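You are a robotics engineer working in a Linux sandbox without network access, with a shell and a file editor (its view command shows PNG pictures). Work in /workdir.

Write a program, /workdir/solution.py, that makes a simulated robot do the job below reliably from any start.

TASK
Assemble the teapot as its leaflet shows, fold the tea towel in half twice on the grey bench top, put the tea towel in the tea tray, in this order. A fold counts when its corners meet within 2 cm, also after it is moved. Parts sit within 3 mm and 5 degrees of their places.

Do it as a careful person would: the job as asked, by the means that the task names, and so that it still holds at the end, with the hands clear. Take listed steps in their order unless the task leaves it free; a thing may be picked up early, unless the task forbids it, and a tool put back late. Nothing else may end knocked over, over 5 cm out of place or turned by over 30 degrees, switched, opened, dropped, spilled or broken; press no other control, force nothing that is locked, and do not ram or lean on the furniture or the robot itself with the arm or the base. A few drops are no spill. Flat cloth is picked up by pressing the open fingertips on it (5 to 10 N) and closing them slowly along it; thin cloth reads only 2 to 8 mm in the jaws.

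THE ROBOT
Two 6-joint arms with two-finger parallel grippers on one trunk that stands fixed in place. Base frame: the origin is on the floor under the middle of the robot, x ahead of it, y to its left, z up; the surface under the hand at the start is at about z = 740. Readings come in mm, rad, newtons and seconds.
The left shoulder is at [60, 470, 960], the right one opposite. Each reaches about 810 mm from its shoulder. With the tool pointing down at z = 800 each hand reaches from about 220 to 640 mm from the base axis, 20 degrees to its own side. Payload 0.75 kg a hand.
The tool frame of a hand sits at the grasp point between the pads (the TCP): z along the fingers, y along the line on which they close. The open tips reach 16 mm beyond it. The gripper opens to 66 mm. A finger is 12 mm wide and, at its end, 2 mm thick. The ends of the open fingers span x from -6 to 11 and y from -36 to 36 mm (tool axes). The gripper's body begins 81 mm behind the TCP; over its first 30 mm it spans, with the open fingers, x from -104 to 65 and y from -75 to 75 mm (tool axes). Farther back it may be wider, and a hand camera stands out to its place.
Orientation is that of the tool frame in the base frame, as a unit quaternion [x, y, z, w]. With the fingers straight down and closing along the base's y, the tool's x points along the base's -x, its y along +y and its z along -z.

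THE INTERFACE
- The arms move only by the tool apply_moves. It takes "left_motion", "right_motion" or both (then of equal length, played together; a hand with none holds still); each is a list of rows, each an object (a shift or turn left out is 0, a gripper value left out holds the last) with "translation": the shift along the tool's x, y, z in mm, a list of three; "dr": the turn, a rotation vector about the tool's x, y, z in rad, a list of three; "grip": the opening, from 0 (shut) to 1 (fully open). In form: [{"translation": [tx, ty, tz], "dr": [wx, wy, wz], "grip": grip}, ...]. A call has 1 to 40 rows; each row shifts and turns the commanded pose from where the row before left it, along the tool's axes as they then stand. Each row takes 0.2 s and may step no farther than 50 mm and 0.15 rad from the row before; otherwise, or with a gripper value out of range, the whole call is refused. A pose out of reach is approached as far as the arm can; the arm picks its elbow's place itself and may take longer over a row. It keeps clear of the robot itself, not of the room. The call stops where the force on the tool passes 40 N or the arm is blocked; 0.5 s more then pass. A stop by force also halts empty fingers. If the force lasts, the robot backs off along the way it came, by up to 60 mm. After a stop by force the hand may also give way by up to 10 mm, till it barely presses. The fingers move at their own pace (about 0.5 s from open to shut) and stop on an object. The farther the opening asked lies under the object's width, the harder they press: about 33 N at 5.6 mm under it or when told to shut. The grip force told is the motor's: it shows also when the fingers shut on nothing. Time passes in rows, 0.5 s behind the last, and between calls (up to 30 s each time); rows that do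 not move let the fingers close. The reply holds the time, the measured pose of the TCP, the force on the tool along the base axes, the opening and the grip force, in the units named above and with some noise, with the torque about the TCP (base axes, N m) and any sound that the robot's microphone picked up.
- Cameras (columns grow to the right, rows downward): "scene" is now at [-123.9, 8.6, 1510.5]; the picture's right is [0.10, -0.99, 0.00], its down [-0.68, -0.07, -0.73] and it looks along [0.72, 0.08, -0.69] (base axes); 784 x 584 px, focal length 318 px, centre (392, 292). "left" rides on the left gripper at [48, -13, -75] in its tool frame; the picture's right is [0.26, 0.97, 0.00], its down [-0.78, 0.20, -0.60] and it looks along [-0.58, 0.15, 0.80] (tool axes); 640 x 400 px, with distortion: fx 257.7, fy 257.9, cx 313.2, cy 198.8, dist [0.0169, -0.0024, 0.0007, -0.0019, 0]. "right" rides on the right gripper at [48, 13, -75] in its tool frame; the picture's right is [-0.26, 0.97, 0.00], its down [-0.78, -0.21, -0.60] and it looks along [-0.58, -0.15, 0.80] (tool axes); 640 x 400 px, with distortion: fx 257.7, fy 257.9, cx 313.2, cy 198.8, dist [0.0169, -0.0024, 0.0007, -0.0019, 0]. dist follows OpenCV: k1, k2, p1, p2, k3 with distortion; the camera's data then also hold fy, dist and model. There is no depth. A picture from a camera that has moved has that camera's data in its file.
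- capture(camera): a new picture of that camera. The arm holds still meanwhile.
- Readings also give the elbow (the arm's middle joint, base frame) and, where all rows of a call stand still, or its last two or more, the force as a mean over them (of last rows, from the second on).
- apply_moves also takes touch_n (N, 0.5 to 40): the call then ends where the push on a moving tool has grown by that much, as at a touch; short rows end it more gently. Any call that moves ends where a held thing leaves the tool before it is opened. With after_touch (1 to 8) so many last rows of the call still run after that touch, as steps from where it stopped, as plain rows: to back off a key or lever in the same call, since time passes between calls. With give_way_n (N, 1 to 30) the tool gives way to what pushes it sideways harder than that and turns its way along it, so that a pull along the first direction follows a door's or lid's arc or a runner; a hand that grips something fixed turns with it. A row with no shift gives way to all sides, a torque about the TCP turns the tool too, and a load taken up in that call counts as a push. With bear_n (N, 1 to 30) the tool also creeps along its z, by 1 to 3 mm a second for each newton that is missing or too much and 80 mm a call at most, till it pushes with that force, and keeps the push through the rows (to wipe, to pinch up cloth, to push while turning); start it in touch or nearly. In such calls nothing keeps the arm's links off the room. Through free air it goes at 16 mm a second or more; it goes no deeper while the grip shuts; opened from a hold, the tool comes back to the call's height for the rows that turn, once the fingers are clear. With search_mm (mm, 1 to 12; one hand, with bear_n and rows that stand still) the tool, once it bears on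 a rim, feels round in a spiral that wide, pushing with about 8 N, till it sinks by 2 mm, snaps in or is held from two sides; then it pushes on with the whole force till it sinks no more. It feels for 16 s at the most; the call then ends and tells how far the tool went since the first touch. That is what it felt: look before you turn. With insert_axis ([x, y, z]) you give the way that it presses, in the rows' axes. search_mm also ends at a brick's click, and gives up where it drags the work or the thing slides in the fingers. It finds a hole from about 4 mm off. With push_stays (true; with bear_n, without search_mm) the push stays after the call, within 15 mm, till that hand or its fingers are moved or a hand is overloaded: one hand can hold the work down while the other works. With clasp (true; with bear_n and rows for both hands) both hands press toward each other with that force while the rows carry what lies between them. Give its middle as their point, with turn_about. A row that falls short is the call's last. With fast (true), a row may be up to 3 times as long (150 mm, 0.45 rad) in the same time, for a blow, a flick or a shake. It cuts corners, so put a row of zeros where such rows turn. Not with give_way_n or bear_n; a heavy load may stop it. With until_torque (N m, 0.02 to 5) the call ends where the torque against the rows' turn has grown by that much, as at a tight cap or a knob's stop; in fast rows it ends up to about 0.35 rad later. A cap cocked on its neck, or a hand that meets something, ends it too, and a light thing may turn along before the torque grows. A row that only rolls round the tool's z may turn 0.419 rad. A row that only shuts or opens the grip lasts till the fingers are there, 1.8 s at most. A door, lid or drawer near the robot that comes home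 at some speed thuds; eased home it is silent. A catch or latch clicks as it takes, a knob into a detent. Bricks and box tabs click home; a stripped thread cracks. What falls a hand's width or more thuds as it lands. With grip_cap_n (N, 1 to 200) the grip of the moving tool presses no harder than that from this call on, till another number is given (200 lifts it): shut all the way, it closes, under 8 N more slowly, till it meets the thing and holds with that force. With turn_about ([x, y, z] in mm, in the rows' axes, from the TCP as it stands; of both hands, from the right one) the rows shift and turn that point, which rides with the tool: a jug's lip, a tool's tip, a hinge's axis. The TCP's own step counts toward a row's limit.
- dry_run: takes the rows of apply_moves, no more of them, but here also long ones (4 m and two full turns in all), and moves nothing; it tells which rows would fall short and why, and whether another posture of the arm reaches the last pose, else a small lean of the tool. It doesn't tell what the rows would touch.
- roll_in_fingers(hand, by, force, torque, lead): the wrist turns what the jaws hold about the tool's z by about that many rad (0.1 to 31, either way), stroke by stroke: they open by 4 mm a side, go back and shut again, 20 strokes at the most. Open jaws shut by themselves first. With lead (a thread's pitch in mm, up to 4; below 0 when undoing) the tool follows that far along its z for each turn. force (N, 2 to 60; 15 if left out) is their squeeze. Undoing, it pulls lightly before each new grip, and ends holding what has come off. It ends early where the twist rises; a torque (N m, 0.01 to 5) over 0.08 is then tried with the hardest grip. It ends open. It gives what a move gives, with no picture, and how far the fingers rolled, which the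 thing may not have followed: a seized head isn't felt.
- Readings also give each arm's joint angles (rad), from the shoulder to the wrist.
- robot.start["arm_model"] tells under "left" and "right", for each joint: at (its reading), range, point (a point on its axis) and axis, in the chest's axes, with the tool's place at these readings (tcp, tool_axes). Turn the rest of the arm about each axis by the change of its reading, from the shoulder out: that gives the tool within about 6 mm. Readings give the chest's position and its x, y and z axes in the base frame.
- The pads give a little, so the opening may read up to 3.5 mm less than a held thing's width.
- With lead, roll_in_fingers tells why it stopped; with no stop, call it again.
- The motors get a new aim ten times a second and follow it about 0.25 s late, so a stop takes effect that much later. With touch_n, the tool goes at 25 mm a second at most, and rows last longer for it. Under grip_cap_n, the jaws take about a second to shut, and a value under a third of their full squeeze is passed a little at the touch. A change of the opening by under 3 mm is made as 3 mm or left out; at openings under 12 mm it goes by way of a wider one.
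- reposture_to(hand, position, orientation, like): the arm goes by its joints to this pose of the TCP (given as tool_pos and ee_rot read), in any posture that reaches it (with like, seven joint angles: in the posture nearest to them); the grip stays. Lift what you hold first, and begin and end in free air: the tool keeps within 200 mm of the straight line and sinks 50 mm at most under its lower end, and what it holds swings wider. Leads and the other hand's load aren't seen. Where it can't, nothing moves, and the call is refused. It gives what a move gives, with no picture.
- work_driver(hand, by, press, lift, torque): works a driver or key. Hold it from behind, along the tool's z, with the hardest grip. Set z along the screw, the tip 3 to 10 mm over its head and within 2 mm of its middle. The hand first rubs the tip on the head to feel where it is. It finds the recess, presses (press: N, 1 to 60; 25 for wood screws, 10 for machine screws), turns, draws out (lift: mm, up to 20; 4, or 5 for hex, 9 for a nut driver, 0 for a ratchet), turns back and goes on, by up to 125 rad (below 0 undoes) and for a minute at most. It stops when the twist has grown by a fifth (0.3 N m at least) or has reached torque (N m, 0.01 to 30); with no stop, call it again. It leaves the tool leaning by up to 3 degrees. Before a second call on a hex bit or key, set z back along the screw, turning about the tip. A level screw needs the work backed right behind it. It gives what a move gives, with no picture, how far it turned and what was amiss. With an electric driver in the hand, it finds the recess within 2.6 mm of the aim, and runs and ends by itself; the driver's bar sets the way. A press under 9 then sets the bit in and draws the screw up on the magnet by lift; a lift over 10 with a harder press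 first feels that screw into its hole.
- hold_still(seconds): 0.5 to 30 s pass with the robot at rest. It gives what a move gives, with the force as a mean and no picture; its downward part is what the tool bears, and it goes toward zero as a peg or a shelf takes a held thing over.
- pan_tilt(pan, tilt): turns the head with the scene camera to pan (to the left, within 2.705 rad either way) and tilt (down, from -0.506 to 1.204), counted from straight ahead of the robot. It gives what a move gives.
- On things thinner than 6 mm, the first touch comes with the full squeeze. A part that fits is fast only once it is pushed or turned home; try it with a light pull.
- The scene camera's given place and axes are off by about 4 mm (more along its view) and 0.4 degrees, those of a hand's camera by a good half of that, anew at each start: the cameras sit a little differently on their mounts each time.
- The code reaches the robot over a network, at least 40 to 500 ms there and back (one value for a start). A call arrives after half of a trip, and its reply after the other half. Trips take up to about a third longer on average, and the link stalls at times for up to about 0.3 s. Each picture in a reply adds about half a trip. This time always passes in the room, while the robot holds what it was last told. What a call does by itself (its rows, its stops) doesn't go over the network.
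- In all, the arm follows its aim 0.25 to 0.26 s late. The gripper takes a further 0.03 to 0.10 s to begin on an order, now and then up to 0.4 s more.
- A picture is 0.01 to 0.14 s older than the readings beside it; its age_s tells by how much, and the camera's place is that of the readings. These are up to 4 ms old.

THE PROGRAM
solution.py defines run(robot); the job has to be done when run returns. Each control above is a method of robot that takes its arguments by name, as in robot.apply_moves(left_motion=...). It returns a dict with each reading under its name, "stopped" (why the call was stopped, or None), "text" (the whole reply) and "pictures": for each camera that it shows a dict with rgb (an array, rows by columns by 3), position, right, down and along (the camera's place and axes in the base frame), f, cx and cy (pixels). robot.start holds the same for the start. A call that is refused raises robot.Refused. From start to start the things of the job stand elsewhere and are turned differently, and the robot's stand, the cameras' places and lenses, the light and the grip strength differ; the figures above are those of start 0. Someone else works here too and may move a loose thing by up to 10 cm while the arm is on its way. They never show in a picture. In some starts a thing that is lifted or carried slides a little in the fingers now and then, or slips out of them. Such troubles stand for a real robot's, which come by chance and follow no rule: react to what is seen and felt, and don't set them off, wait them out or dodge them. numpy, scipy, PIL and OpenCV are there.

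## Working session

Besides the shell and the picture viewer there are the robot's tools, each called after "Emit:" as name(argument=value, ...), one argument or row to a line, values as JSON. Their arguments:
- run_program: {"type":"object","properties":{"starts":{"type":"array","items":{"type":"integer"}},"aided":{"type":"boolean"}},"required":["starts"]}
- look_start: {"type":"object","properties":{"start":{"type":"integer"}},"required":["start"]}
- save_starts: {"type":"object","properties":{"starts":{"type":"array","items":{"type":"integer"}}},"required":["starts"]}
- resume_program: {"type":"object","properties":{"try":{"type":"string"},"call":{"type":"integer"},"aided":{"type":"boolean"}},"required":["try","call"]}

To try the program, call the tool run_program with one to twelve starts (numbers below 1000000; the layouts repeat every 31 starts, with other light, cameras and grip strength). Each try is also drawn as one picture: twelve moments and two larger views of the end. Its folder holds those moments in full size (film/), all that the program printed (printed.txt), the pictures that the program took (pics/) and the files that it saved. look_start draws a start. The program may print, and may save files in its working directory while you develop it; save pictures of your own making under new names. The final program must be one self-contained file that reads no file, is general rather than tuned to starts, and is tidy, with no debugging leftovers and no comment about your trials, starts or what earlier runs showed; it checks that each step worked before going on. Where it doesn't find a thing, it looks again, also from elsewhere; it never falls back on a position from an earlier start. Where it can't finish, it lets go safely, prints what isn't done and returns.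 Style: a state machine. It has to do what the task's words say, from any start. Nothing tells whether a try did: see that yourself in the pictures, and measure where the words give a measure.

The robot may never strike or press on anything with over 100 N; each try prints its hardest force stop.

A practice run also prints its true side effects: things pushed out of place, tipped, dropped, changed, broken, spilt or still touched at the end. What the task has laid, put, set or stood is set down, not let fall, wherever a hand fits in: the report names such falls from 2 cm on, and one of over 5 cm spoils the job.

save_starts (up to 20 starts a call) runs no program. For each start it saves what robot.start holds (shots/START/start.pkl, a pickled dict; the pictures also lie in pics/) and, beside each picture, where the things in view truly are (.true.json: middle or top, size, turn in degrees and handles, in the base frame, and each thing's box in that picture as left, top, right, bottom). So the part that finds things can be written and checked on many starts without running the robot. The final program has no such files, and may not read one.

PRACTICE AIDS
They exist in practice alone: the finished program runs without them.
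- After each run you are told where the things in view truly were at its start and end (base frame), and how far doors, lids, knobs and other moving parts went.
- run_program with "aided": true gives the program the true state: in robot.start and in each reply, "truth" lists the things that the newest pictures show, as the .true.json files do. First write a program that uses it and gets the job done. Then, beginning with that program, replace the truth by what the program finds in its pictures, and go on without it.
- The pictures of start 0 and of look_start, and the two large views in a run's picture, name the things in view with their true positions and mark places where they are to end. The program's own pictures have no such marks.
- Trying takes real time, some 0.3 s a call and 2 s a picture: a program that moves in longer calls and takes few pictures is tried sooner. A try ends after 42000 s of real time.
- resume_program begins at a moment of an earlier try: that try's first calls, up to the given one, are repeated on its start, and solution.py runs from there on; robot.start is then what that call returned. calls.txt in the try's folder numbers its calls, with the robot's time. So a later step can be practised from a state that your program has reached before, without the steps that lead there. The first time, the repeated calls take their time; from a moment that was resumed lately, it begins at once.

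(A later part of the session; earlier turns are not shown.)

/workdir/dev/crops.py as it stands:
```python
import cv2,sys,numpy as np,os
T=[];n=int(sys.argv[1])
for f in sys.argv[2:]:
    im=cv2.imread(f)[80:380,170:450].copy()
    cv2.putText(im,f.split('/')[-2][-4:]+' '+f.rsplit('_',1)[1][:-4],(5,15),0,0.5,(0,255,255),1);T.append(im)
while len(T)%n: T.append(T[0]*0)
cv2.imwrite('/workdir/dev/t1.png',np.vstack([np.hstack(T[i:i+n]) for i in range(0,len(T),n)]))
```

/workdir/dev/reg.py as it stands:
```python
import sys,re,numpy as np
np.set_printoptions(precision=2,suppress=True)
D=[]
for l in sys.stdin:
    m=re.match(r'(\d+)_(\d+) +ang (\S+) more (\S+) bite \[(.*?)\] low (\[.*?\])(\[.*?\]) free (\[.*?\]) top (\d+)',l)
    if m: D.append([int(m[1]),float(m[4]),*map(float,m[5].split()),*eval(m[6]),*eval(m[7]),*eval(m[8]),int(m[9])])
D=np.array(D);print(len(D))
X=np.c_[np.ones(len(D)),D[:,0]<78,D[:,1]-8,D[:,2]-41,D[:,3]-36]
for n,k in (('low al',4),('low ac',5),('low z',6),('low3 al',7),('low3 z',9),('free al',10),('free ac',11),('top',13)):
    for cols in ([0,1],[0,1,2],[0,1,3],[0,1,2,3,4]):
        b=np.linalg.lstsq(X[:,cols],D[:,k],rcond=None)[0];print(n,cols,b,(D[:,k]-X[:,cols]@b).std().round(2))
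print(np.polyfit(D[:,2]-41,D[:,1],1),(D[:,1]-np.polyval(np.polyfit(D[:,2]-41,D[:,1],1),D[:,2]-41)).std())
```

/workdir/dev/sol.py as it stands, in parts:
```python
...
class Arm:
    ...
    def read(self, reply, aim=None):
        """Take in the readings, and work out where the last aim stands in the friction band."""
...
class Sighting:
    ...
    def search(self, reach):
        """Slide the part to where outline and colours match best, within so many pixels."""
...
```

Emit:
run_program(
  starts=[1023,1013,1018,1015,1001,1008,330,331,332,333,334,335],
  aided=true,
)

```text
start 1023: the program ran to its end; ended at 923 s after 442 calls; force stops 0; side effects: none; picture: runs/095_start1023/film.png
truly, at the start (base frame, mm): teapot warmer base middle [519.0, 439.0, 746.0], turned -9.0 degrees; candle dish middle [668.0, -109.0, 746.0], turned -111.0 degrees; tealight middle [694.0, -316.0, 748.0], turned 129.0 degrees; warmer ring middle [609.0, 590.0, 762.0], turned -161.0 degrees; enamel teapot middle [327.0, 484.0, 786.0], turned -103.0 degrees; tea strainer middle [490.0, 689.0, 773.0], turned -99.0 degrees; teapot lid middle [632.0, 94.0, 756.0], turned 110.0 degrees; tea towel middle [435.0, 151.0, 741.0], its own corners [[286.0, -54.0, 742.0], [568.0, -56.0, 741.0], [577.0, 347.0, 741.0], [295.0, 349.0, 744.0]], 100% lying open; grey bench top top [600.0, 150.0, 740.0], turned -90.0 degrees; tray top [435.0, -213.0, 746.0], turned -91.0 degrees
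truly, at the end (base frame, mm): teapot warmer base middle [519.0, 439.0, 746.0], turned -9.0 degrees; warmer ring middle [519.0, 440.0, 768.0], turned -173.0 degrees; enamel teapot middle [519.0, 441.0, 831.0], turned -180.0 degrees; tea strainer middle [519.0, 440.0, 855.0], turned -129.0 degrees; teapot lid middle [519.0, 440.0, 897.0], turned 139.0 degrees; tea towel middle [447.0, -208.0, 750.0], its own corners [[361.0, -128.0, 748.0], [365.0, -127.0, 747.0], [362.0, -131.0, 751.0], [361.0, -128.0, 750.0]], 27% lying open; grey bench top top [600.0, 150.0, 740.0], turned -90.0 degrees; tray top [435.0, -213.0, 746.0], turned -91.0 degrees
All done.

start 1013: the program ran to its end; ended at 846 s after 438 calls; force stops 0; side effects: none; picture: runs/095_start1013/film.png
truly, at the start (base frame, mm): teapot warmer base middle [476.0, 445.0, 746.0], turned -99.0 degrees; candle dish middle [668.0, -205.0, 746.0], turned 22.0 degrees; tealight middle [607.0, 69.0, 748.0], turned 16.0 degrees; warmer ring middle [620.0, 483.0, 762.0], turned -83.0 degrees; enamel teapot middle [326.0, 463.0, 786.0], turned -91.0 degrees; tea strainer middle [552.0, 617.0, 773.0], turned -90.0 degrees; teapot lid middle [630.0, -96.0, 756.0], turned 90.0 degrees; tea towel middle [398.0, 168.0, 741.0], its own corners [[251.0, -37.0, 741.0], [532.0, -38.0, 741.0], [538.0, 364.0, 741.0], [257.0, 365.0, 744.0]], 100% lying open; grey bench top top [600.0, 150.0, 740.0], turned -90.0 degrees; tray top [391.0, -238.0, 746.0], turned -76.0 degrees; tea tray middle [391.0, -238.0, 749.0], turned -76.0 degrees
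truly, at the end (base frame, mm): teapot warmer base middle [475.0, 445.0, 746.0], turned -99.0 degrees; warmer ring middle [476.0, 445.0, 768.0], turned -88.0 degrees; enamel teapot middle [475.0, 445.0, 831.0], turned 180.0 degrees; tea strainer middle [475.0, 445.0, 855.0], turned -110.0 degrees; teapot lid middle [476.0, 445.0, 897.0], turned 175.0 degrees; tea towel middle [397.0, -240.0, 750.0], its own corners [[284.0, -207.0, 749.0], [289.0, -205.0, 747.0], [288.0, -210.0, 754.0], [281.0, -209.0, 750.0]], 28% lying open; grey bench top top [600.0, 150.0, 740.0], turned -90.0 degrees; tray top [391.0, -238.0, 746.0], turned -76.0 degrees
All done.

start 1018: the program ran to its end; ended at 948 s after 449 calls; force stops 0; side effects: none; picture: runs/095_start1018/film.png
truly, at the start (base frame, mm): teapot warmer base middle [481.0, 402.0, 746.0], turned -90.0 degrees; candle dish middle [590.0, 186.0, 746.0], turned 130.0 degrees; tealight middle [634.0, -148.0, 748.0], turned -58.0 degrees; warmer ring middle [527.0, 613.0, 762.0], turned -81.0 degrees; enamel teapot middle [292.0, 439.0, 786.0], turned -77.0 degrees; tea strainer middle [408.0, 647.0, 773.0], turned -102.0 degrees; teapot lid middle [692.0, -271.0, 756.0], turned -96.0 degrees; tea towel middle [374.0, 108.0, 741.0], its own corners [[218.0, -91.0, 741.0], [499.0, -103.0, 741.0], [523.0, 298.0, 741.0], [242.0, 311.0, 744.0]], 100% lying open; grey bench top top [550.0, 100.0, 740.0], turned -90.0 degrees; tray top [354.0, -288.0, 746.0], turned -81.0 degrees; tea tray middle [354.0, -288.0, 749.0], turned -81.0 degrees
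truly, at the end (base frame, mm): teapot warmer base middle [481.0, 402.0, 746.0], turned -90.0 degrees; warmer ring middle [481.0, 401.0, 768.0], turned -109.0 degrees; enamel teapot middle [481.0, 402.0, 831.0], turned -179.0 degrees; tea strainer middle [481.0, 401.0, 855.0], turned -137.0 degrees; teapot lid middle [482.0, 401.0, 897.0], turned 0.0 degrees; tea towel middle [357.0, -283.0, 750.0], its own corners [[256.0, -226.0, 749.0], [261.0, -225.0, 747.0], [258.0, -226.0, 752.0], [249.0, -225.0, 751.0]], 27% lying open; grey bench top top [550.0, 100.0, 740.0], turned -90.0 degrees; tray top [354.0, -288.0, 746.0], turned -81.0 degrees
All done.

start 1015: the program ran to its end; ended at 991 s after 477 calls; force stops 0; side effects: none; picture: runs/095_start1015/film.png
truly, at the start (base frame, mm): teapot warmer base middle [424.0, 310.0, 746.0], turned -90.0 degrees; candle dish middle [582.0, -335.0, 746.0], turned 115.0 degrees; tealight middle [579.0, -70.0, 748.0], turned 147.0 degrees; warmer ring middle [584.0, 316.0, 762.0], turned -6.0 degrees; enamel teapot middle [259.0, 318.0, 786.0], turned -95.0 degrees; tea strainer middle [342.0, 544.0, 773.0], turned 53.0 degrees; teapot lid middle [635.0, -236.0, 756.0], turned -71.0 degrees; tea towel middle [356.0, 18.0, 741.0], its own corners [[211.0, -189.0, 741.0], [492.0, -186.0, 741.0], [494.0, 216.0, 741.0], [213.0, 213.0, 743.0]], 100% lying open; grey bench top top [550.0, 0.0, 740.0], turned -90.0 degrees; tray top [362.0, -394.0, 746.0], turned -91.0 degrees
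truly, at the end (base frame, mm): teapot warmer base middle [424.0, 310.0, 746.0], turned -90.0 degrees; warmer ring middle [424.0, 310.0, 768.0], turned -12.0 degrees; enamel teapot middle [424.0, 311.0, 831.0], turned 179.0 degrees; tea strainer middle [424.0, 311.0, 855.0], turned 26.0 degrees; teapot lid middle [425.0, 312.0, 897.0], turned 6.0 degrees; tea towel middle [368.0, -401.0, 750.0], its own corners [[267.0, -338.0, 749.0], [273.0, -337.0, 747.0], [274.0, -338.0, 752.0], [267.0, -339.0, 750.0]], 28% lying open; grey bench top top [550.0, 0.0, 740.0], turned -90.0 degrees; tray top [362.0, -394.0, 746.0], turned -91.0 degrees; tea tray middle [362.0, -394.0, 749.0], turned -91.0 degrees
seat_part: stopped in row 9 (left hand): the held thing left the tool; the commanded pose is now the measured one
pick_part: the strainer is not in the fingers
All done.

start 1001: the program ran to its end; ended at 1035 s after 532 calls; force stops 0; side effects: none; picture: runs/095_start1001/film.png
truly, at the start (base frame, mm): teapot warmer base middle [526.0, 275.0, 746.0], turned -172.0 degrees; candle dish middle [643.0, -465.0, 746.0], turned -85.0 degrees; tealight middle [607.0, -210.0, 748.0], turned 31.0 degrees; warmer ring middle [685.0, 412.0, 762.0], turned 33.0 degrees; enamel teapot middle [358.0, 295.0, 786.0], turned -101.0 degrees; tea strainer middle [504.0, 442.0, 773.0], turned -16.0 degrees; teapot lid middle [631.0, -320.0, 756.0], turned 115.0 degrees; tea towel middle [413.0, -59.0, 741.0], its own corners [[260.0, -260.0, 741.0], [541.0, -269.0, 741.0], [559.0, 133.0, 741.0], [278.0, 142.0, 744.0]], 100% lying open; grey bench top top [600.0, -50.0, 740.0], turned -90.0 degrees; tray top [384.0, -427.0, 746.0], turned -96.0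 degrees; tea tray middle [384.0, -427.0, 749.0], turned -96.0 degrees
truly, at the end (base frame, mm): teapot warmer base middle [526.0, 275.0, 746.0], turned -172.0 degrees; warmer ring middle [525.0, 275.0, 768.0], turned -40.0 degrees; enamel teapot middle [527.0, 275.0, 831.0], turned -179.0 degrees; tea strainer middle [527.0, 276.0, 855.0], turned -36.0 degrees; teapot lid middle [528.0, 276.0, 897.0], turned -171.0 degrees; tea towel middle [382.0, -425.0, 750.0], its own corners [[291.0, -351.0, 747.0], [297.0, -349.0, 747.0], [297.0, -349.0, 751.0], [295.0, -347.0, 748.0]], 27% lying open; grey bench top top [600.0, -50.0, 740.0], turned -90.0 degrees; tray top [384.0, -427.0, 746.0], turned -96.0 degrees; tea tray middle [384.0, -427.0, 749.0], turned -96.0 degrees
All done.

start 1008: the program ran to its end; ended at 1064 s after 513 calls; force stops 0; side effects: none; picture: runs/095_start1008/film.png
truly, at the start (base frame, mm): teapot warmer base middle [522.0, 301.0, 746.0], turned -57.0 degrees; candle dish middle [621.0, -113.0, 746.0], turned -37.0 degrees; tealight middle [668.0, -352.0, 748.0], turned 43.0 degrees; warmer ring middle [605.0, 514.0, 762.0], turned -173.0 degrees; enamel teapot middle [309.0, 396.0, 786.0], turned -87.0 degrees; tea strainer middle [479.0, 461.0, 773.0], turned 159.0 degrees; teapot lid middle [595.0, -461.0, 756.0], turned 149.0 degrees; tea towel middle [391.0, -21.0, 741.0], its own corners [[244.0, -226.0, 741.0], [525.0, -227.0, 741.0], [531.0, 175.0, 741.0], [250.0, 176.0, 743.0]], 100% lying open; grey bench top top [550.0, 0.0, 740.0], turned -90.0 degrees; tray top [334.0, -352.0, 746.0], turned -98.0 degrees; tea tray middle [334.0, -352.0, 749.0], turned -98.0 degrees
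truly, at the end (base frame, mm): teapot warmer base middle [522.0, 301.0, 746.0], turned -57.0 degrees; warmer ring middle [523.0, 301.0, 768.0], turned 164.0 degrees; enamel teapot middle [523.0, 302.0, 831.0], turned 177.0 degrees; tea strainer middle [522.0, 302.0, 855.0], turned 140.0 degrees; teapot lid middle [522.0, 302.0, 897.0], turned -117.0 degrees; tea towel middle [342.0, -348.0, 750.0], its own corners [[268.0, -256.0, 748.0], [274.0, -256.0, 747.0], [274.0, -256.0, 753.0], [273.0, -252.0, 749.0]], 27% lying open; grey bench top top [550.0, 0.0, 740.0], turned -90.0 degrees; tray top [334.0, -352.0, 746.0], turned -98.0 degrees
pick_part: the teapot is not in the fingers
All done.

start 330: the program ran to its end; ended at 1123 s after 539 calls; force stops 0; side effects: none; picture: runs/095_start330/film.png
truly, at the start (base frame, mm): teapot warmer base middle [485.0, 288.0, 746.0], turned -86.0 degrees; candle dish middle [571.0, -536.0, 746.0], turned 150.0 degrees; tealight middle [604.0, -372.0, 748.0], turned 16.0 degrees; warmer ring middle [521.0, 502.0, 762.0], turned 143.0 degrees; enamel teapot middle [333.0, 326.0, 786.0], turned -85.0 degrees; tea strainer middle [612.0, 244.0, 773.0], turned 35.0 degrees; teapot lid middle [664.0, -139.0, 756.0], turned 142.0 degrees; tea towel middle [402.0, 4.0, 741.0], its own corners [[284.0, -219.0, 742.0], [563.0, -182.0, 741.0], [514.0, 218.0, 741.0], [236.0, 180.0, 743.0]], 100% lying open; grey bench top top [600.0, 0.0, 740.0], turned -90.0 degrees; tray top [380.0, -347.0, 746.0], turned -90.0 degrees; tea tray middle [380.0, -347.0, 749.0], turned -90.0 degrees
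truly, at the end (base frame, mm): teapot warmer base middle [485.0, 288.0, 746.0], turned -86.0 degrees; warmer ring middle [484.0, 287.0, 768.0], turned 117.0 degrees; enamel teapot middle [485.0, 288.0, 831.0], turned -179.0 degrees; tea strainer middle [485.0, 288.0, 855.0], turned 33.0 degrees; teapot lid middle [485.0, 289.0, 897.0], turned -152.0 degrees; tea towel middle [380.0, -344.0, 750.0], its own corners [[280.0, -278.0, 748.0], [286.0, -277.0, 747.0], [287.0, -281.0, 752.0], [284.0, -278.0, 750.0]], 26% lying open; grey bench top top [600.0, 0.0, 740.0], turned -90.0 degrees; tray top [380.0, -347.0, 746.0], turned -90.0 degrees
fold_once: the tea towel is not in the fingers
All done.

start 331: the program ran to its end; ended at 978 s after 472 calls; force stops 0; side effects: none; picture: runs/095_start331/film.png
truly, at the start (base frame, mm): teapot warmer base middle [476.0, 445.0, 746.0], turned -99.0 degrees; candle dish middle [668.0, -205.0, 746.0], turned 22.0 degrees; tealight middle [607.0, 69.0, 748.0], turned 16.0 degrees; warmer ring middle [620.0, 483.0, 762.0], turned -83.0 degrees; enamel teapot middle [326.0, 463.0, 786.0], turned -91.0 degrees; tea strainer middle [552.0, 617.0, 773.0], turned -90.0 degrees; teapot lid middle [630.0, -96.0, 756.0], turned 90.0 degrees; tea towel middle [398.0, 168.0, 741.0], its own corners [[251.0, -37.0, 741.0], [532.0, -38.0, 741.0], [538.0, 364.0, 741.0], [257.0, 365.0, 744.0]], 100% lying open; grey bench top top [600.0, 150.0, 740.0], turned -90.0 degrees; tray top [391.0, -238.0, 746.0], turned -76.0 degrees; tea tray middle [391.0, -238.0, 749.0], turned -76.0 degrees
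truly, at the end (base frame, mm): teapot warmer base middle [475.0, 445.0, 746.0], turned -99.0 degrees; warmer ring middle [475.0, 445.0, 768.0], turned -82.0 degrees; enamel teapot middle [475.0, 446.0, 831.0], turned 180.0 degrees; tea strainer middle [475.0, 445.0, 855.0], turned -110.0 degrees; teapot lid middle [475.0, 446.0, 897.0], turned 174.0 degrees; tea towel middle [388.0, -235.0, 750.0], its own corners [[279.0, -197.0, 749.0], [284.0, -195.0, 747.0], [281.0, -197.0, 752.0], [279.0, -193.0, 750.0]], 27% lying open; grey bench top top [600.0, 150.0, 740.0], turned -90.0 degrees; tray top [391.0, -238.0, 746.0], turned -76.0 degrees
All done.

start 332: the program ran to its end; ended at 1009 s after 489 calls; force stops 0; side effects: none; picture: runs/095_start332/film.png
truly, at the start (base frame, mm): teapot warmer base middle [526.0, 269.0, 746.0], turned -86.0 degrees; candle dish middle [667.0, -383.0, 746.0], turned -68.0 degrees; tealight middle [656.0, -231.0, 748.0], turned -42.0 degrees; warmer ring middle [554.0, 408.0, 762.0], turned -84.0 degrees; enamel teapot middle [317.0, 357.0, 786.0], turned -99.0 degrees; tea strainer middle [546.0, 564.0, 773.0], turned 48.0 degrees; teapot lid middle [736.0, -273.0, 756.0], turned -8.0 degrees; tea towel middle [363.0, -2.0, 741.0], its own corners [[222.0, -211.0, 741.0], [503.0, -204.0, 741.0], [498.0, 199.0, 741.0], [217.0, 191.0, 744.0]], 100% lying open; grey bench top top [550.0, 0.0, 740.0], turned -90.0 degrees; tray top [403.0, -397.0, 746.0], turned -78.0 degrees; tea tray middle [403.0, -397.0, 749.0], turned -78.0 degrees
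truly, at the end (base frame, mm): teapot warmer base middle [526.0, 269.0, 746.0], turned -86.0 degrees; warmer ring middle [525.0, 269.0, 768.0], turned -102.0 degrees; enamel teapot middle [524.0, 270.0, 831.0], turned -180.0 degrees; tea strainer middle [524.0, 270.0, 855.0], turned 13.0 degrees; teapot lid middle [525.0, 270.0, 897.0], turned 60.0 degrees; tea towel middle [411.0, -390.0, 750.0], its own corners [[303.0, -337.0, 749.0], [309.0, -336.0, 747.0], [309.0, -338.0, 752.0], [306.0, -336.0, 750.0]], 27% lying open; grey bench top top [550.0, 0.0, 740.0], turned -90.0 degrees; tray top [403.0, -397.0, 746.0], turned -78.0 degrees; tea tray middle [403.0, -397.0, 749.0], turned -78.0 degrees
All done.

start 333: the program ran to its end; ended at 1120 s after 510 calls; force stops 0; side effects: none; picture: runs/095_start333/film.png
truly, at the start (base frame, mm): teapot warmer base middle [424.0, 310.0, 746.0], turned -90.0 degrees; candle dish middle [582.0, -335.0, 746.0], turned 115.0 degrees; tealight middle [579.0, -70.0, 748.0], turned 147.0 degrees; warmer ring middle [584.0, 316.0, 762.0], turned -6.0 degrees; enamel teapot middle [259.0, 318.0, 786.0], turned -95.0 degrees; tea strainer middle [342.0, 544.0, 773.0], turned 53.0 degrees; teapot lid middle [635.0, -236.0, 756.0], turned -71.0 degrees; tea towel middle [356.0, 18.0, 741.0], its own corners [[211.0, -189.0, 741.0], [492.0, -186.0, 741.0], [494.0, 216.0, 741.0], [213.0, 213.0, 743.0]], 100% lying open; grey bench top top [550.0, 0.0, 740.0], turned -90.0 degrees; tray top [362.0, -394.0, 746.0], turned -91.0 degrees; tea tray middle [362.0, -394.0, 749.0], turned -91.0 degrees
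truly, at the end (base frame, mm): teapot warmer base middle [424.0, 310.0, 746.0], turned -90.0 degrees; warmer ring middle [424.0, 310.0, 768.0], turned -13.0 degrees; enamel teapot middle [424.0, 309.0, 831.0], turned -179.0 degrees; tea strainer middle [424.0, 310.0, 855.0], turned 10.0 degrees; teapot lid middle [424.0, 310.0, 897.0], turned 11.0 degrees; tea towel middle [373.0, -393.0, 750.0], its own corners [[284.0, -315.0, 748.0], [290.0, -315.0, 747.0], [286.0, -319.0, 751.0], [283.0, -317.0, 749.0]], 27% lying open; grey bench top top [550.0, 0.0, 740.0], turned -90.0 degrees; tray top [362.0, -394.0, 746.0], turned -91.0 degrees; tea tray middle [362.0, -394.0, 749.0], turned -91.0 degrees
pick_part: stopped in row 6 (left hand): the held thing left the tool; the commanded pose is now the measured one
All done.

start 334: the program ran to its end; ended at 1190 s after 493 calls; force stops 0; side effects: none; picture: runs/095_start334/film.png
truly, at the start (base frame, mm): teapot warmer base middle [490.0, 394.0, 746.0], turned -93.0 degrees; candle dish middle [584.0, -283.0, 746.0], turned -173.0 degrees; tealight middle [612.0, -493.0, 748.0], turned -122.0 degrees; warmer ring middle [630.0, 374.0, 762.0], turned -87.0 degrees; enamel teapot middle [312.0, 407.0, 786.0], turned -95.0 degrees; tea strainer middle [490.0, 527.0, 773.0], turned 1.0 degrees; teapot lid middle [699.0, -323.0, 756.0], turned -145.0 degrees; tea towel middle [446.0, 35.0, 741.0], its own corners [[297.0, -169.0, 741.0], [578.0, -172.0, 741.0], [588.0, 230.0, 741.0], [307.0, 233.0, 744.0]], 100% lying open; grey bench top top [600.0, 50.0, 740.0], turned -90.0 degrees; tray top [401.0, -334.0, 746.0], turned -90.0 degrees; tea tray middle [401.0, -334.0, 749.0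], turned -90.0 degrees; teapot leaflet middle [828.0, 216.0, 873.0], turned -82.0 degrees
truly, at the end (base frame, mm): teapot warmer base middle [490.0, 394.0, 746.0], turned -93.0 degrees; warmer ring middle [489.0, 394.0, 768.0], turned -118.0 degrees; enamel teapot middle [490.0, 394.0, 831.0], turned -179.0 degrees; tea strainer middle [489.0, 395.0, 855.0], turned -62.0 degrees; teapot lid middle [489.0, 396.0, 897.0], turned -62.0 degrees; tea towel middle [402.0, -328.0, 750.0], its own corners [[305.0, -260.0, 748.0], [311.0, -259.0, 747.0], [309.0, -261.0, 752.0], [306.0, -260.0, 750.0]], 26% lying open; grey bench top top [600.0, 50.0, 740.0], turned -90.0 degrees; tray top [401.0, -334.0, 746.0], turned -90.0 degrees
All done.

start 335: the program ran to its end; ended at 1221 s after 504 calls; force stops 0; side effects: none; picture: runs/095_start335/film.png
truly, at the start (base frame, mm): teapot warmer base middle [428.0, 413.0, 746.0], turned -87.0 degrees; candle dish middle [589.0, -254.0, 746.0], turned -119.0 degrees; tealight middle [590.0, -155.0, 748.0], turned 68.0 degrees; warmer ring middle [579.0, 463.0, 762.0], turned 78.0 degrees; enamel teapot middle [278.0, 435.0, 786.0], turned -85.0 degrees; tea strainer middle [454.0, 564.0, 773.0], turned -144.0 degrees; teapot lid middle [713.0, -420.0, 756.0], turned 56.0 degrees; tea towel middle [439.0, 104.0, 741.0], its own corners [[289.0, -99.0, 741.0], [570.0, -104.0, 741.0], [582.0, 299.0, 741.0], [301.0, 303.0, 743.0]], 100% lying open; grey bench top top [550.0, 100.0, 740.0], turned -90.0 degrees; tray top [373.0, -267.0, 746.0], turned -100.0 degrees; teapot leaflet middle [766.0, 300.0, 873.0], turned -88.0 degrees
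truly, at the end (base frame, mm): teapot warmer base middle [428.0, 413.0, 746.0], turned -87.0 degrees; warmer ring middle [428.0, 413.0, 768.0], turned 71.0 degrees; enamel teapot middle [427.0, 413.0, 831.0], turned 179.0 degrees; tea strainer middle [427.0, 413.0, 855.0], turned -166.0 degrees; teapot lid middle [426.0, 414.0, 897.0], turned 154.0 degrees; tea towel middle [383.0, -264.0, 750.0], its own corners [[302.0, -169.0, 749.0], [309.0, -169.0, 747.0], [319.0, -176.0, 752.0], [317.0, -172.0, 750.0]], 27% lying open; grey bench top top [550.0, 100.0, 740.0], turned -90.0 degrees; tray top [373.0, -267.0, 746.0], turned -100.0 degrees
All done.
```

```bash
cd /workdir && python dev/hump.py runs/095_* && python dev/hump.py runs/095_* | python dev/reg.py | grep -E "free|top" | grep "\[0, 1\] "; grep -h FAILED runs/095_*/log.txt; python dev/crops.py 6 runs/095_*/s*_right_under.png
```

```text
095_335  ang -30.0 more 17 bite [39. 42.] low [-21,-2,27][-17,-1,17] free [-13,-4,5] top 760 gap 20 pre top 759 gap 20 end 19
095_1013 ang -30.0 more 1 bite [45. 34.] low [-5,6,54][-3,7,46] free [11,3,4] top 761 gap 12 pre top 760 gap 12 end 9
095_330  ang -35.0 more 7 bite [44. 42.] low [-9,5,45][-6,4,35] free [0,-2,4] top 761 gap 6 pre top 760 gap 7 end 9
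095_331  ang -30.0 more 4 bite [46. 39.] low [-10,6,52][-5,7,42] free [3,-1,4] top 761 gap 7 pre top 761 gap 7 end 6
095_332  ang -35.0 more 17 bite [37. 41.] low [-10,3,39][-6,3,30] free [-1,-4,4] top 761 gap 8 pre top 761 gap 9 end 7
095_1001 ang -40.0 more 3 bite [45. 40.] low [-10,4,48][-6,2,39] free [2,-5,4] top 762 gap 7 pre top 762 gap 7 end 7
095_1023 ang -25.0 more 4 bite [42. 41.] low [-9,5,48][-2,8,34] free [4,-1,5] top 762 gap 6 pre top 760 gap 7 end 6
095_333  ang -35.0 more 13 bite [39. 37.] low [-12,5,42][-5,6,31] free [3,-2,4] top 762 gap 8 pre top 761 gap 7 end 8
095_334  ang -35.0 more 9 bite [41. 43.] low [-8,5,47][-3,5,34] free [5,-3,4] top 762 gap 7 pre top 761 gap 7 end 6
095_1008 ang -35.0 more 8 bite [43. 35.] low [-12,1,48][-8,-1,40] free [0,-7,4] top 763 gap 9 pre top 762 gap 9 end 8
095_1018 ang -35.0 more 2 bite [45. 32.] low [-7,8,49][-5,10,41] free [8,-5,5] top 763 gap 12 pre top 764 gap 12 end 13
095_1015 ang -35.0 more 11 bite [41. 35.] low [-12,9,43][-9,8,37] free [1,0,6] top 771 gap 6 pre top 770 gap 7 end 8
free al [0, 1] [1.92 0.  ] 5.59
free ac [0, 1] [-2.58  0.  ] 2.56
top [0, 1] [762.42   0.  ] 2.72
[249 508] FAILED the teapot is not in the fingers 
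[224 470] FAILED stopped in row 9 (left hand): the held thing left the tool; the commanded pose is now the measured one 
[258 535] FAILED the strainer is not in the fingers 
[381 768] FAILED the tea towel is not in the fingers 
[276 598] FAILED stopped in row 6 (left hand): the held thing left the tool; the commanded pose is now the measured one 
```

View /workdir/dev/t1.png

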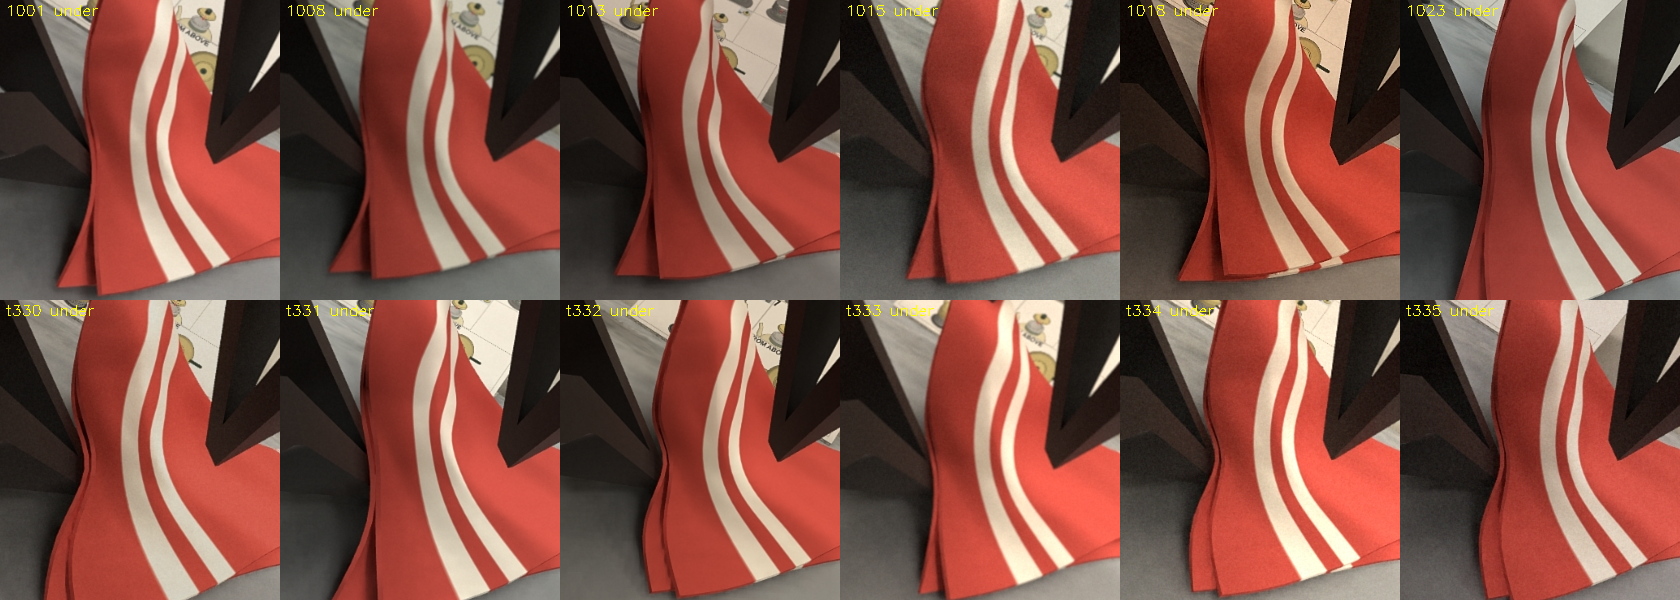

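```bash
cd /workdir && awk '/STATE take_end/{p=1} p' runs/095_start335/log.txt | cut -c1-330 | head -40; ls runs/095_start335/*.png | xargs -n1 basename | tr '\n' ' '
```

```text
[408 978] STATE take_end
[412 988] corner -1 1 0.92 [417.5  73.  741. ] moved [-1.9  4.6] 0.00 true-seen []
[418 1002] pressed [(array([ 1.3, -1. , -0.4]), array([-1.2,  0.5,  7.5]))]
[420 1008] shut [2.4] TRUE [[696, -259, 743], [690, -255, 741], [357, -31, 741], [359, -38, 746]] top 758.0 sides [397 113 408 139] open 0.53 d01 7 d23 9 d03 403 d12 401 d02 409 d13 396 {}
[421 1012]    off {'left': array([ 1.2,  3. , -6.4])}
[422 1014]    off {'left': array([-0.8,  1.5, -7.2])}
[425 1022] tent TRUE [[693, -248, 743], [688, -245, 741], [343, -39, 741], [345, -45, 742]] top 828.0 sides [390 133 407 139] open 0.5 d01 6 d23 6 d03 403 d12 402 d02 408 d13 397 {} [(array([409.6,  28. , 811.8]), 2.4), (array([341.1, -50.7, 799.7]), 43.8)]
[426 1022]    close 13.51 obst 16.41 []
[427 1032] corner -1 -1 0.77 [333.2 -43.1 741. ] moved [-14.9  -1.5] 0.00 true-seen [[7.3, 6.9, 0.0], [13.0, 3.3, 1.0]]
[427 1032] bite [39.4 41.6]
[428 1032] under TRUE [[693, -248, 743], [688, -245, 741], [343, -41, 741], [346, -47, 742]] top 828.0 sides [390 134 406 139] open 0.5 d01 6 d23 7 d03 401 d12 401 d02 407 d13 395 {} [(array([409.6,  28. , 811.9]), 2.4), (array([388.5, -27.9, 756.9]), 43.8)]
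[431 1040] shut [2.6] TRUE [[691, -249, 743], [685, -245, 741], [350, -33, 761], [354, -42, 763]] top 797.0 sides [380 123 404 139] open 0.51 d01 7 d23 10 d03 396 d12 397 d02 404 d13 389 {}
[433 1040] scooped TRUE [[691, -249, 743], [685, -245, 741], [350, -33, 761], [354, -42, 763]] top 797.0 sides [380 123 404 139] open 0.51 d01 7 d23 10 d03 396 d12 397 d02 404 d13 389 {} [(array([425.9,  51.9, 779.8]), 2.4), (array([382.2, -14.9, 756.9]), 2.6)]
[433 1040] STATE fold_again
[433 1040]    close 12.06 obst 38.18 []
[434 1048]    off {'right': array([ -3.7,   3.6, -12.5])}
[437 1048] top TRUE [[466, -92, 743], [461, -88, 741], [229, 27, 952], [238, 19, 945]] top 969.0 sides [350 128 329 139] open 0.35 d01 7 d23 14 d03 324 d12 334 d02 338 d13 321 {} [(array([286.7, 123.4, 956.8]), 2.4), (array([245.6,  58.6, 938.4]), 2.6)]
[439 1054] near TRUE [[466, -92, 743], [461, -88, 741], [291, -4, 926], [297, -10, 921]] top 934.0 sides [185 142 223 139] open 0.29 d01 7 d23 10 d03 259 d12 265 d02 268 d13 256 {} [(array([345.3,  89.9, 921.8]), 2.4), (array([307.9,  28.2, 913. ]), 2.6)]
[440 1054] corner 1 -1 0.90 [464.3 -91.4 741. ] moved [23.4 16.5] 0.00 true-seen [[1.8, 0.3, 2.0], [-4.5, 1.3, 0.0]]
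[440 1054] more 17.27
[441 1063]    off {'right': array([ -4.8,  -4.1, -14.1])}
[443 1063] down TRUE [[470, -95, 743], [465, -90, 741], [447, -81, 768], [451, -82, 758]] top 788.0 sides [188 141 206 139] open 0.28 d01 7 d23 11 d03 27 d12 34 d02 37 d13 23 {} [(array([483. ,  32.1, 777.4]), 2.4), (array([450.4, -41.8, 761.8]), 2.6)]
[447 1071] low TRUE [[472, -95, 743], [467, -91, 741], [448, -82, 768], [452, -83, 758]] top 791.0 sides [188 141 208 138] open 0.28 d01 7 d23 11 d03 28 d12 34 d02 37 d13 24 {} [(array([497.4,  66.6, 800.7]), 25.0), (array([451.8, -43. , 762. ]), 2.6)]
[449 1078]    off {'right': array([ -2.1,  -3.2, -11. ])}
[450 1078] open TRUE [[472, -95, 743], [466, -91, 741], [454, -87, 748], [457, -87, 744]] top 761.0 sides [189 141 208 138] open 0.28 d01 7 d23 5 d03 17 d12 14 d02 20 d13 10 {} [(array([497.3,  66.7, 800.6]), 25.0), (array([466.7, -46.8, 760.5]), 25.1)]
[452 1082] free TRUE [[472, -95, 743], [466, -91, 741], [453, -88, 746], [455, -89, 744]] top 760.0 sides [189 141 208 138] open 0.29 d01 7 d23 3 d03 18 d12 14 d02 20 d13 12 {} [(array([497.3,  66.7, 800.7]), 25.0), (array([492.5, -54.8, 770.5]), 25.1)]
[453 1085] smooth 44.61
[456 1095] smoothed TRUE [[472, -95, 743], [466, -91, 741], [453, -88, 746], [455, -89, 744]] top 760.0 sides [189 141 208 138] open 0.29 d01 7 d23 3 d03 18 d12 14 d02 20 d13 12 {} [(array([495.7,  66.8, 851.3]), 25.0), (array([474.4, -91.1, 794.5]), 0.0)]
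[456 1095] STATE look_at_towel
[459 1104] towel [325.  -88.5 742. ] 33.55 0.12
[459 1104] tray [ 370. -264.  754.] 79.60 0.59
[459 1104] leaflet [733.9 300.  872.5] 92.75 0.59
[460 1104] see TRUE [[472, -95, 743], [466, -91, 741], [453, -88, 746], [455, -89, 744]] top 760.0 sides [189 141 208 138] open 0.29 d01 7 d23 3 d03 18 d12 14 d02 20 d13 12 {} []
[460 1104] around teapot 0.73 [423.5 412.3 785. ] 0.00 50.94 TRUE [427.0, 413.0, 831.0] z [785.0, 877.0] tilt 0 yaw 179.0
[460 1104] SEE [424.   20.8] 144.22 [149.1 207.3] 0.90
[460 1104] STATE slide_towel
[460 1104] slide [('right', 18)] 18 [387.7  -5.5 741. ] 104.36 39.10
[468 1128] pressed [(array([-0.1,  1.7,  2.1]), array([-1.7, -1.5, 10.1]))]
[470 1141] slid [(array([-2.4, -2.7,  7.9]), array([0.5, 2.6, 2. ]))]
[471 1144]    off {'right': array([ -1.3,  -3.6, -11.6])}
film.png s359_scene_see.png s376_left_pinched.png s377_right_pinched.png s381_left_hanging.png s382_right_hanging.png s385_left_laid.png s386_right_laid.png s392_scene_see.png s408_scene_see.png s425_right_tent.png s428_right_under.png s432_left_scooped.png s433_right_scooped.png s435_scene_top.png s436_left_top.png s437_right_top.png s439_right_near.png s442_left_down.png s443_right_down.png s446_left_low.png s447_right_low.png s450_right_open.png s452_right_free.png s456_right_smoothed.png s460_scene_see.png s475_scene_see.png s488_right_pinched.png s490_right_lifted.png s492_scene_towing.png s493_right_towing.png s495_right_towed.png s498_right_loose.png s502_scene_see.png 
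```

```bash
cd /workdir && awk '/STATE take_end/{p=1} p' runs/095_start332/log.txt | cut -c1-330 | head -26
```

```text
[391 797] STATE take_end
[395 805] corner -1 1 0.92 [433.   70.8 741. ] moved [-0.5  7.8] 0.00 true-seen []
[403 818] pressed [(array([ 2.7, -2.5, -0. ]), array([-3.2,  4.7,  9.8]))]
[405 828] shut [6.3] TRUE [[684, -285, 743], [680, -280, 741], [364, -30, 741], [365, -38, 746]] top 758.0 sides [392 120 403 139] open 0.53 d01 7 d23 9 d03 403 d12 403 d02 409 d13 397 {}
[406 832]    off {'left': array([ 0.9,  5.8, -8.9])}
[411 846] tent TRUE [[678, -272, 743], [674, -267, 741], [348, -30, 741], [350, -37, 743]] top 829.0 sides [389 131 409 139] open 0.5 d01 7 d23 8 d03 403 d12 403 d02 409 d13 397 {} [(array([423.4,  26.2, 813.3]), 2.4), (array([343.6, -46.9, 803.5]), 43.8)]
[412 846]    close 14.75 obst 21.46 []
[413 854] corner -1 -1 0.76 [341.1 -36.7 741. ] moved [-13.    0.8] 0.00 true-seen [[4.2, 7.6, 0.0], [8.8, 4.8, 2.0]]
[413 854] bite [36.9 40.9]
[414 854] under TRUE [[678, -272, 743], [674, -267, 741], [349, -33, 741], [351, -38, 743]] top 829.0 sides [389 133 406 139] open 0.5 d01 7 d23 6 d03 402 d12 400 d02 407 d13 396 {} [(array([423.4,  26.2, 813.3]), 2.4), (array([395. , -25.4, 756.7]), 43.8)]
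[417 860] shut [2.4] TRUE [[677, -272, 743], [673, -267, 741], [354, -27, 760], [357, -35, 762]] top 794.0 sides [381 120 405 139] open 0.52 d01 7 d23 9 d03 399 d12 400 d02 406 d13 393 {}
[419 860] scooped TRUE [[677, -272, 743], [673, -267, 741], [354, -27, 760], [357, -35, 762]] top 794.0 sides [381 120 405 139] open 0.52 d01 7 d23 9 d03 399 d12 400 d02 406 d13 393 {} [(array([438.1,  46.5, 777.2]), 2.4), (array([390.9, -11.3, 758. ]), 2.4)]
[419 860] STATE fold_again
[419 860]    close 12.06 obst 45.60 []
[420 866]    off {'right': array([ -4.5,   0.7, -14.3])}
[423 866] top TRUE [[457, -94, 743], [452, -89, 741], [234, 33, 946], [240, 28, 940]] top 970.0 sides [347 134 320 139] open 0.34 d01 7 d23 10 d03 317 d12 323 d02 327 d13 313 {} [(array([300. , 130.7, 957.4]), 2.4), (array([250.6,  67. , 936.7]), 2.4)]
[425 871] near TRUE [[457, -94, 743], [452, -89, 741], [286, -1, 922], [292, -7, 917]] top 933.0 sides [186 143 225 140] open 0.29 d01 7 d23 10 d03 255 d12 261 d02 264 d13 252 {} [(array([351.5,  94.3, 920.2]), 2.4), (array([307.5,  29.7, 913.2]), 2.4)]
[426 871] corner 1 -1 0.91 [457.2 -95.9 741. ] moved [25.9 16.1] 0.00 true-seen [[-1.2, 1.4, 2.0], [-8.2, 2.7, 0.0]]
[426 871] more 17.47
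[429 878] down TRUE [[457, -94, 743], [453, -89, 741], [447, -81, 779], [449, -83, 771]] top 789.0 sides [182 142 202 139] open 0.27 d01 7 d23 8 d03 31 d12 39 d02 40 d13 31 {} [(array([490. ,  25.6, 778.9]), 2.4), (array([455.7, -43.8, 771.5]), 2.4)]
[433 884] low TRUE [[457, -94, 743], [452, -89, 741], [446, -81, 780], [449, -83, 771]] top 790.0 sides [181 142 204 139] open 0.27 d01 7 d23 10 d03 31 d12 40 d02 41 d13 31 {} [(array([505.3,  57.8, 803.5]), 24.8), (array([455.7, -43.8, 771.5]), 2.4)]
[436 888] open TRUE [[457, -94, 743], [453, -89, 741], [449, -89, 760], [455, -88, 750]] top 766.0 sides [199 142 204 131] open 0.28 d01 7 d23 12 d03 9 d12 19 d02 19 d13 9 {} [(array([505.3,  57.8, 803.5]), 24.8), (array([466.3, -49.6, 767.3]), 25.2)]
[438 891] free TRUE [[457, -94, 743], [452, -89, 741], [449, -92, 745], [452, -92, 743]] top 761.0 sides [199 142 204 133] open 0.28 d01 7 d23 4 d03 5 d12 6 d02 8 d13 4 {} [(array([505.3,  57.8, 803.5]), 24.8), (array([489.5, -61. , 766.8]), 25.2)]
[439 894] smooth 96.09
[442 902] smoothed TRUE [[457, -94, 743], [452, -89, 741], [449, -92, 745], [452, -92, 743]] top 761.0 sides [199 142 204 133] open 0.28 d01 7 d23 4 d03 5 d12 6 d02 8 d13 4 {} [(array([503.7,  58. , 854.4]), 24.8), (array([465.7, -96.3, 793.1]), 0.0)]
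[442 902] STATE look_at_towel
```

```bash
cd /workdir && cat dev/off.py; cat > dev/down.py <<'E'
import sys,re,numpy as np
for d in sys.argv[1:]:
    L=open(d+'/log.txt').read().split('\n')
    ang=[float(m[1]) for l in L if (m:=re.search(r'fold place \S+ \[.*?\] \[.*?\] (\S+)',l))]
    def last(tag):
        i=[k for k,l in enumerate(L) if re.match(r'\[\d+ \d+\] '+tag+' TRUE',l)]
        if not i: return None
        l=L[i[-1]];c=np.array(eval(re.search(r'TRUE (\[\[.*?\]\])',l)[1]),float)
        t=[np.array(eval(x)) for x in re.findall(r'array\((\[.*?\])\)',l)]
        return i[-1],c,t
    n,dn,fr,op=last('near'),last('down'),last('free'),last('open')
    if not fr: continue
    a=np.radians(ang[-1]);R=np.array([[np.cos(a),-np.sin(a),0],[np.sin(a),np.cos(a),0],[0,0,1]])
    print(d[5:],'near z',n[2][-1][2],'down z',dn[2][-1][2],'L',dn[2][0][2],'open z',op[2][-1][2],'tip-corner',((dn[2][-1]-n[1][1])@R).round()[:2],'held-tip',((dn[1][2]-dn[2][-1])@R).round(),'far moved',((fr[1][1]-n[1][1])@R).round()[:2],'free',((fr[1][2]-fr[1][1])@R).round()[:2], L[dn[0]-1][14:] if 'off' in L[dn[0]-1] else '')
E
python dev/down.py runs/095_* runs/079_* runs/078_*
```

```text
import sys,re,numpy as np
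np.set_printoptions(precision=1,suppress=True,linewidth=200)
N=['candle dish','tealight','warmer ring','teapot','strainer','lid'];A=[];B=[];M=[]
for d in sys.argv[1:]:
    T={};S={};m={}
    for l in open(d+'/log.txt'):
        k=re.search(r'SEATED (\D+?) \S+ \[(.*?)\].*?TRUE (\[.*?\]).*TRUE (\[.*?\])',l)
        if k: T[k[1]]=np.array(eval(k[3]))[:2];S[k[1]]=np.array(eval(k[4]))[:2];m[k[1]]=np.array(k[2].split(),float)[:2]
    if len(T)<6: continue
    a=np.array([T[n]-S['candle dish' if i<2 else 'warmer ring'] for i,n in enumerate(N)])
    if np.abs(a).max()>8: continue
    A.append(a);B.append([T[n]-S[n] for n in N]);M.append([m[n] for n in N])
    if np.linalg.norm(a,axis=1).max()>2.5: print(d,a.ravel())
A,B,M=map(np.array,(A,B,M));print(len(A))
for i,n in enumerate(N): print(n.ljust(12),'base',A[:,i].mean(0),A[:,i].std(0),np.linalg.norm(A[:,i],axis=1).max().round(1),'socket',B[:,i].mean(0),B[:,i].std(0),np.linalg.norm(B[:,i],axis=1).max().round(1),'seen',M[:,i].mean(0),M[:,i].std(0))
095_start1001 near z 900.5 down z 769.6 L 779.2 open z 764.4 tip-corner [-28.  38.] held-tip [ 16. -32.  21.] far moved [0. 0.] free [ 2. -5.] 
095_start1008 near z 904.3 down z 770.5 L 778.4 open z 762.4 tip-corner [-27.  33.] held-tip [ 15. -31.  18.] far moved [0. 0.] free [ 0. -7.] 
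095_start1013 near z 915.0 down z 780.0 L 780.7 open z 772.2 tip-corner [-29.  39.] held-tip [ 21. -32.  17.] far moved [0. 0.] free [11.  3.] 
095_start1015 near z 902.0 down z 769.6 L 779.4 open z 763.2 tip-corner [-26.  41.] held-tip [ 14. -32.  15.] far moved [0. 0.] free [ 1. -0.] 
095_start1018 near z 904.0 down z 767.5 L 779.3 open z 764.9 tip-corner [-27.  37.] held-tip [ 19. -28.  22.] far moved [0. 0.] free [ 8. -5.] 
095_start1023 near z 916.2 down z 779.3 L 780.6 open z 771.0 tip-corner [-25.  43.] held-tip [ 17. -38.  10.] far moved [1. 0.] free [ 4. -1.] 
095_start330 near z 909.7 down z 769.8 L 779.9 open z 763.1 tip-corner [-26.  42.] held-tip [ 15. -37.  16.] far moved [0. 0.] free [ 0. -2.] 
095_start331 near z 913.3 down z 783.0 L 780.4 open z 770.4 tip-corner [-31.  42.] held-tip [ 19. -36.  12.] far moved [0. 0.] free [ 3. -1.] 
095_start332 near z 913.2 down z 771.5 L 778.9 open z 767.3 tip-corner [-23.  39.] held-tip [ 14. -35.   8.] far moved [0. 0.] free [-1. -4.] 
095_start333 near z 903.3 down z 769.1 L 779.4 open z 763.1 tip-corner [-26.  36.] held-tip [ 14. -31.  14.] far moved [-1. -1.] free [ 3. -2.] 
095_start334 near z 901.5 down z 771.7 L 780.8 open z 763.2 tip-corner [-23.  43.] held-tip [ 15. -38.  16.] far moved [0. 0.] free [ 5. -3.] 
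095_start335 near z 913.0 down z 761.8 L 777.4 open z 760.5 tip-corner [-32.  35.] held-tip [ 17. -36.   6.] far moved [ 6. -0.] free [-13.  -4.] off {'right': array([ -4.8,  -4.1, -14.1])}
079_start306 near z 868.6 down z 771.3 L 777.3 open z 764.1 tip-corner [-20.  33.] held-tip [  9. -29.  10.] far moved [0. 0.] free [10. -5.] 
079_start307 near z 898.9 down z 773.3 L 779.1 open z 767.7 tip-corner [-25.  35.] held-tip [ 13. -33.  13.] far moved [0. 0.] free [ 0. -4.] 
079_start308 near z 901.2 down z 770.4 L 778.9 open z 764.2 tip-corner [-33.  36.] held-tip [ 19. -29.  22.] far moved [0. 0.] free [-2. -6.] 
079_start309 near z 903.4 down z 767.8 L 779.1 open z 763.6 tip-corner [-36.  34.] held-tip [ 19. -31.  20.] far moved [0. 0.] free [-6. -7.] 
079_start310 near z 898.1 down z 778.1 L 780.4 open z 770.8 tip-corner [-24.  35.] held-tip [ 17. -30.  12.] far moved [0. 0.] free [ 5. -4.] 
079_start311 near z 907.6 down z 773.3 L 778.5 open z 767.8 tip-corner [-28.  36.] held-tip [ 18. -27.   8.] far moved [-0. -1.] free [2. 2.] 
079_start312 near z 909.3 down z 771.2 L 778.5 open z 766.4 tip-corner [-35.  32.] held-tip [ 16. -32.  17.] far moved [0. 0.] free [-7. -9.] 
079_start313 near z 914.7 down z 770.6 L 777.2 open z 763.3 tip-corner [-27.  32.] held-tip [ 15. -28.  18.] far moved [0. 0.] free [ 0. -6.] 
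079_start314 near z 918.3 down z 773.5 L 776.4 open z 763.7 tip-corner [-31.  35.] held-tip [ 14. -30.  12.] far moved [0. 0.] free [-1. -2.] 
079_start320 near z 913.2 down z 772.0 L 780.2 open z 764.1 tip-corner [-30.  35.] held-tip [ 15. -30.  17.] far moved [0. 0.] free [ 1. -4.] 
079_start321 near z 904.8 down z 777.2 L 780.4 open z 770.8 tip-corner [-29.  34.] held-tip [ 17. -31.  11.] far moved [-1. -0.] free [-1. -4.] 
079_start322 near z 917.7 down z 776.2 L 779.7 open z 769.3 tip-corner [-35.  35.] held-tip [ 19. -34.  10.] far moved [0. 0.] free [-2. -0.] 
078_start294 near z 904.5 down z 764.8 L 776.0 open z 763.8 tip-corner [-25.  37.] held-tip [ 12. -31.  16.] far moved [0. 0.] free [ 1. -2.] 
078_start295 near z 915.7 down z 769.6 L 779.3 open z 764.4 tip-corner [-28.  28.] held-tip [ 14. -27.  15.] far moved [0. 0.] free [ 0. -7.] 
078_start296 near z 907.6 down z 770.5 L 778.8 open z 764.5 tip-corner [-27.  33.] held-tip [ 14. -30.  18.] far moved [0. 0.] free [ 3. -5.] 
078_start297 near z 900.3 down z 771.2 L 780.3 open z 764.3 tip-corner [-23.  40.] held-tip [ 16. -33.  11.] far moved [0. 0.] free [ 3. -0.] 
078_start298 near z 914.4 down z 770.0 L 777.2 open z 762.7 tip-corner [-23.  35.] held-tip [ 13. -29.  15.] far moved [0. 0.] free [ 5. -2.] 
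078_start299 near z 903.8 down z 768.8 L 777.8 open z 764.5 tip-corner [-23.  33.] held-tip [ 12. -32.  12.] far moved [ 1. -1.] free [ 4. -4.] 
078_start300 near z 904.4 down z 776.1 L 779.8 open z 771.6 tip-corner [-29.  31.] held-tip [ 19. -31.  12.] far moved [0. 0.] free [ -1. -10.] 
078_start301 near z 901.7 down z 770.3 L 779.2 open z 763.0 tip-corner [-36.  36.] held-tip [ 19. -29.  20.] far moved [0. 0.] free [-4. -3.] 
078_start302 near z 916.4 down z 769.5 L 778.0 open z 763.8 tip-corner [-22.  36.] held-tip [ 15. -27.  16.] far moved [ 1. -1.] free [ 9. -1.] 
078_start303 near z 906.6 down z 766.0 L 779.2 open z 764.3 tip-corner [-24.  34.] held-tip [ 13. -30.  16.] far moved [0. 0.] free [ 1. -3.] ff {'right': array([ 0.2, -5.1, -4.9])}
078_start304 near z 906.4 down z 769.4 L 779.1 open z 763.9 tip-corner [-29.  36.] held-tip [ 12. -33.  17.] far moved [-1. -0.] free [-2. -6.] 
078_start305 near z 898.3 down z 770.5 L 778.1 open z 765.9 tip-corner [-28.  35.] held-tip [ 14. -31.  14.] far moved [0. 0.] free [-1. -3.] 
```

```bash
cd /workdir && for d in runs/095_*; do echo $d $(grep -c "   off" $d/log.txt); done; grep "   off" runs/095_start335/log.txt; sed -n 436,456p runs/095_start335/calls.txt | cut -c1-220
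```

```text
runs/095_start1001 12
runs/095_start1008 9
runs/095_start1013 8
runs/095_start1015 7
runs/095_start1018 10
runs/095_start1023 10
runs/095_start330 10
runs/095_start331 9
runs/095_start332 8
runs/095_start333 12
runs/095_start334 16
runs/095_start335 11
[40 124]    off {'left': array([ -3.9,   4.5, -15.5])}
[74 203]    off {'right': array([ -1.1,  -4.4, -13.1])}
[83 223]    off {'right': array([-0.2,  1.6, -7. ])}
[91 241]    off {'right': array([ 0.2, -2.6, -9.6])}
[404 968]    off {'right': array([  0.8,  -9. , -11.5])}
[421 1012]    off {'left': array([ 1.2,  3. , -6.4])}
[422 1014]    off {'left': array([-0.8,  1.5, -7.2])}
[434 1048]    off {'right': array([ -3.7,   3.6, -12.5])}
[441 1063]    off {'right': array([ -4.8,  -4.1, -14.1])}
[449 1078]    off {'right': array([ -2.1,  -3.2, -11. ])}
[471 1144]    off {'right': array([ -1.3,  -3.6, -11.6])}
436 1049.5 s capture
437 1050.4 s capture
438 1054.0 s apply_moves
439 1054.5 s capture
440 1055.6 s capture
441 1063.4 s apply_moves
442 1064.0 s capture
443 1065.0 s capture
444 1067.7 s apply_moves
445 1070.8 s apply_moves
446 1071.3 s capture
447 1072.2 s capture
448 1075.1 s apply_moves
449 1078.0 s apply_moves
450 1078.5 s capture
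451 1081.5 s apply_moves
452 1082.1 s capture
453 1084.7 s apply_moves
454 1086.3 s apply_moves
455 1094.6 s apply_moves
456 1095.2 s capture
```

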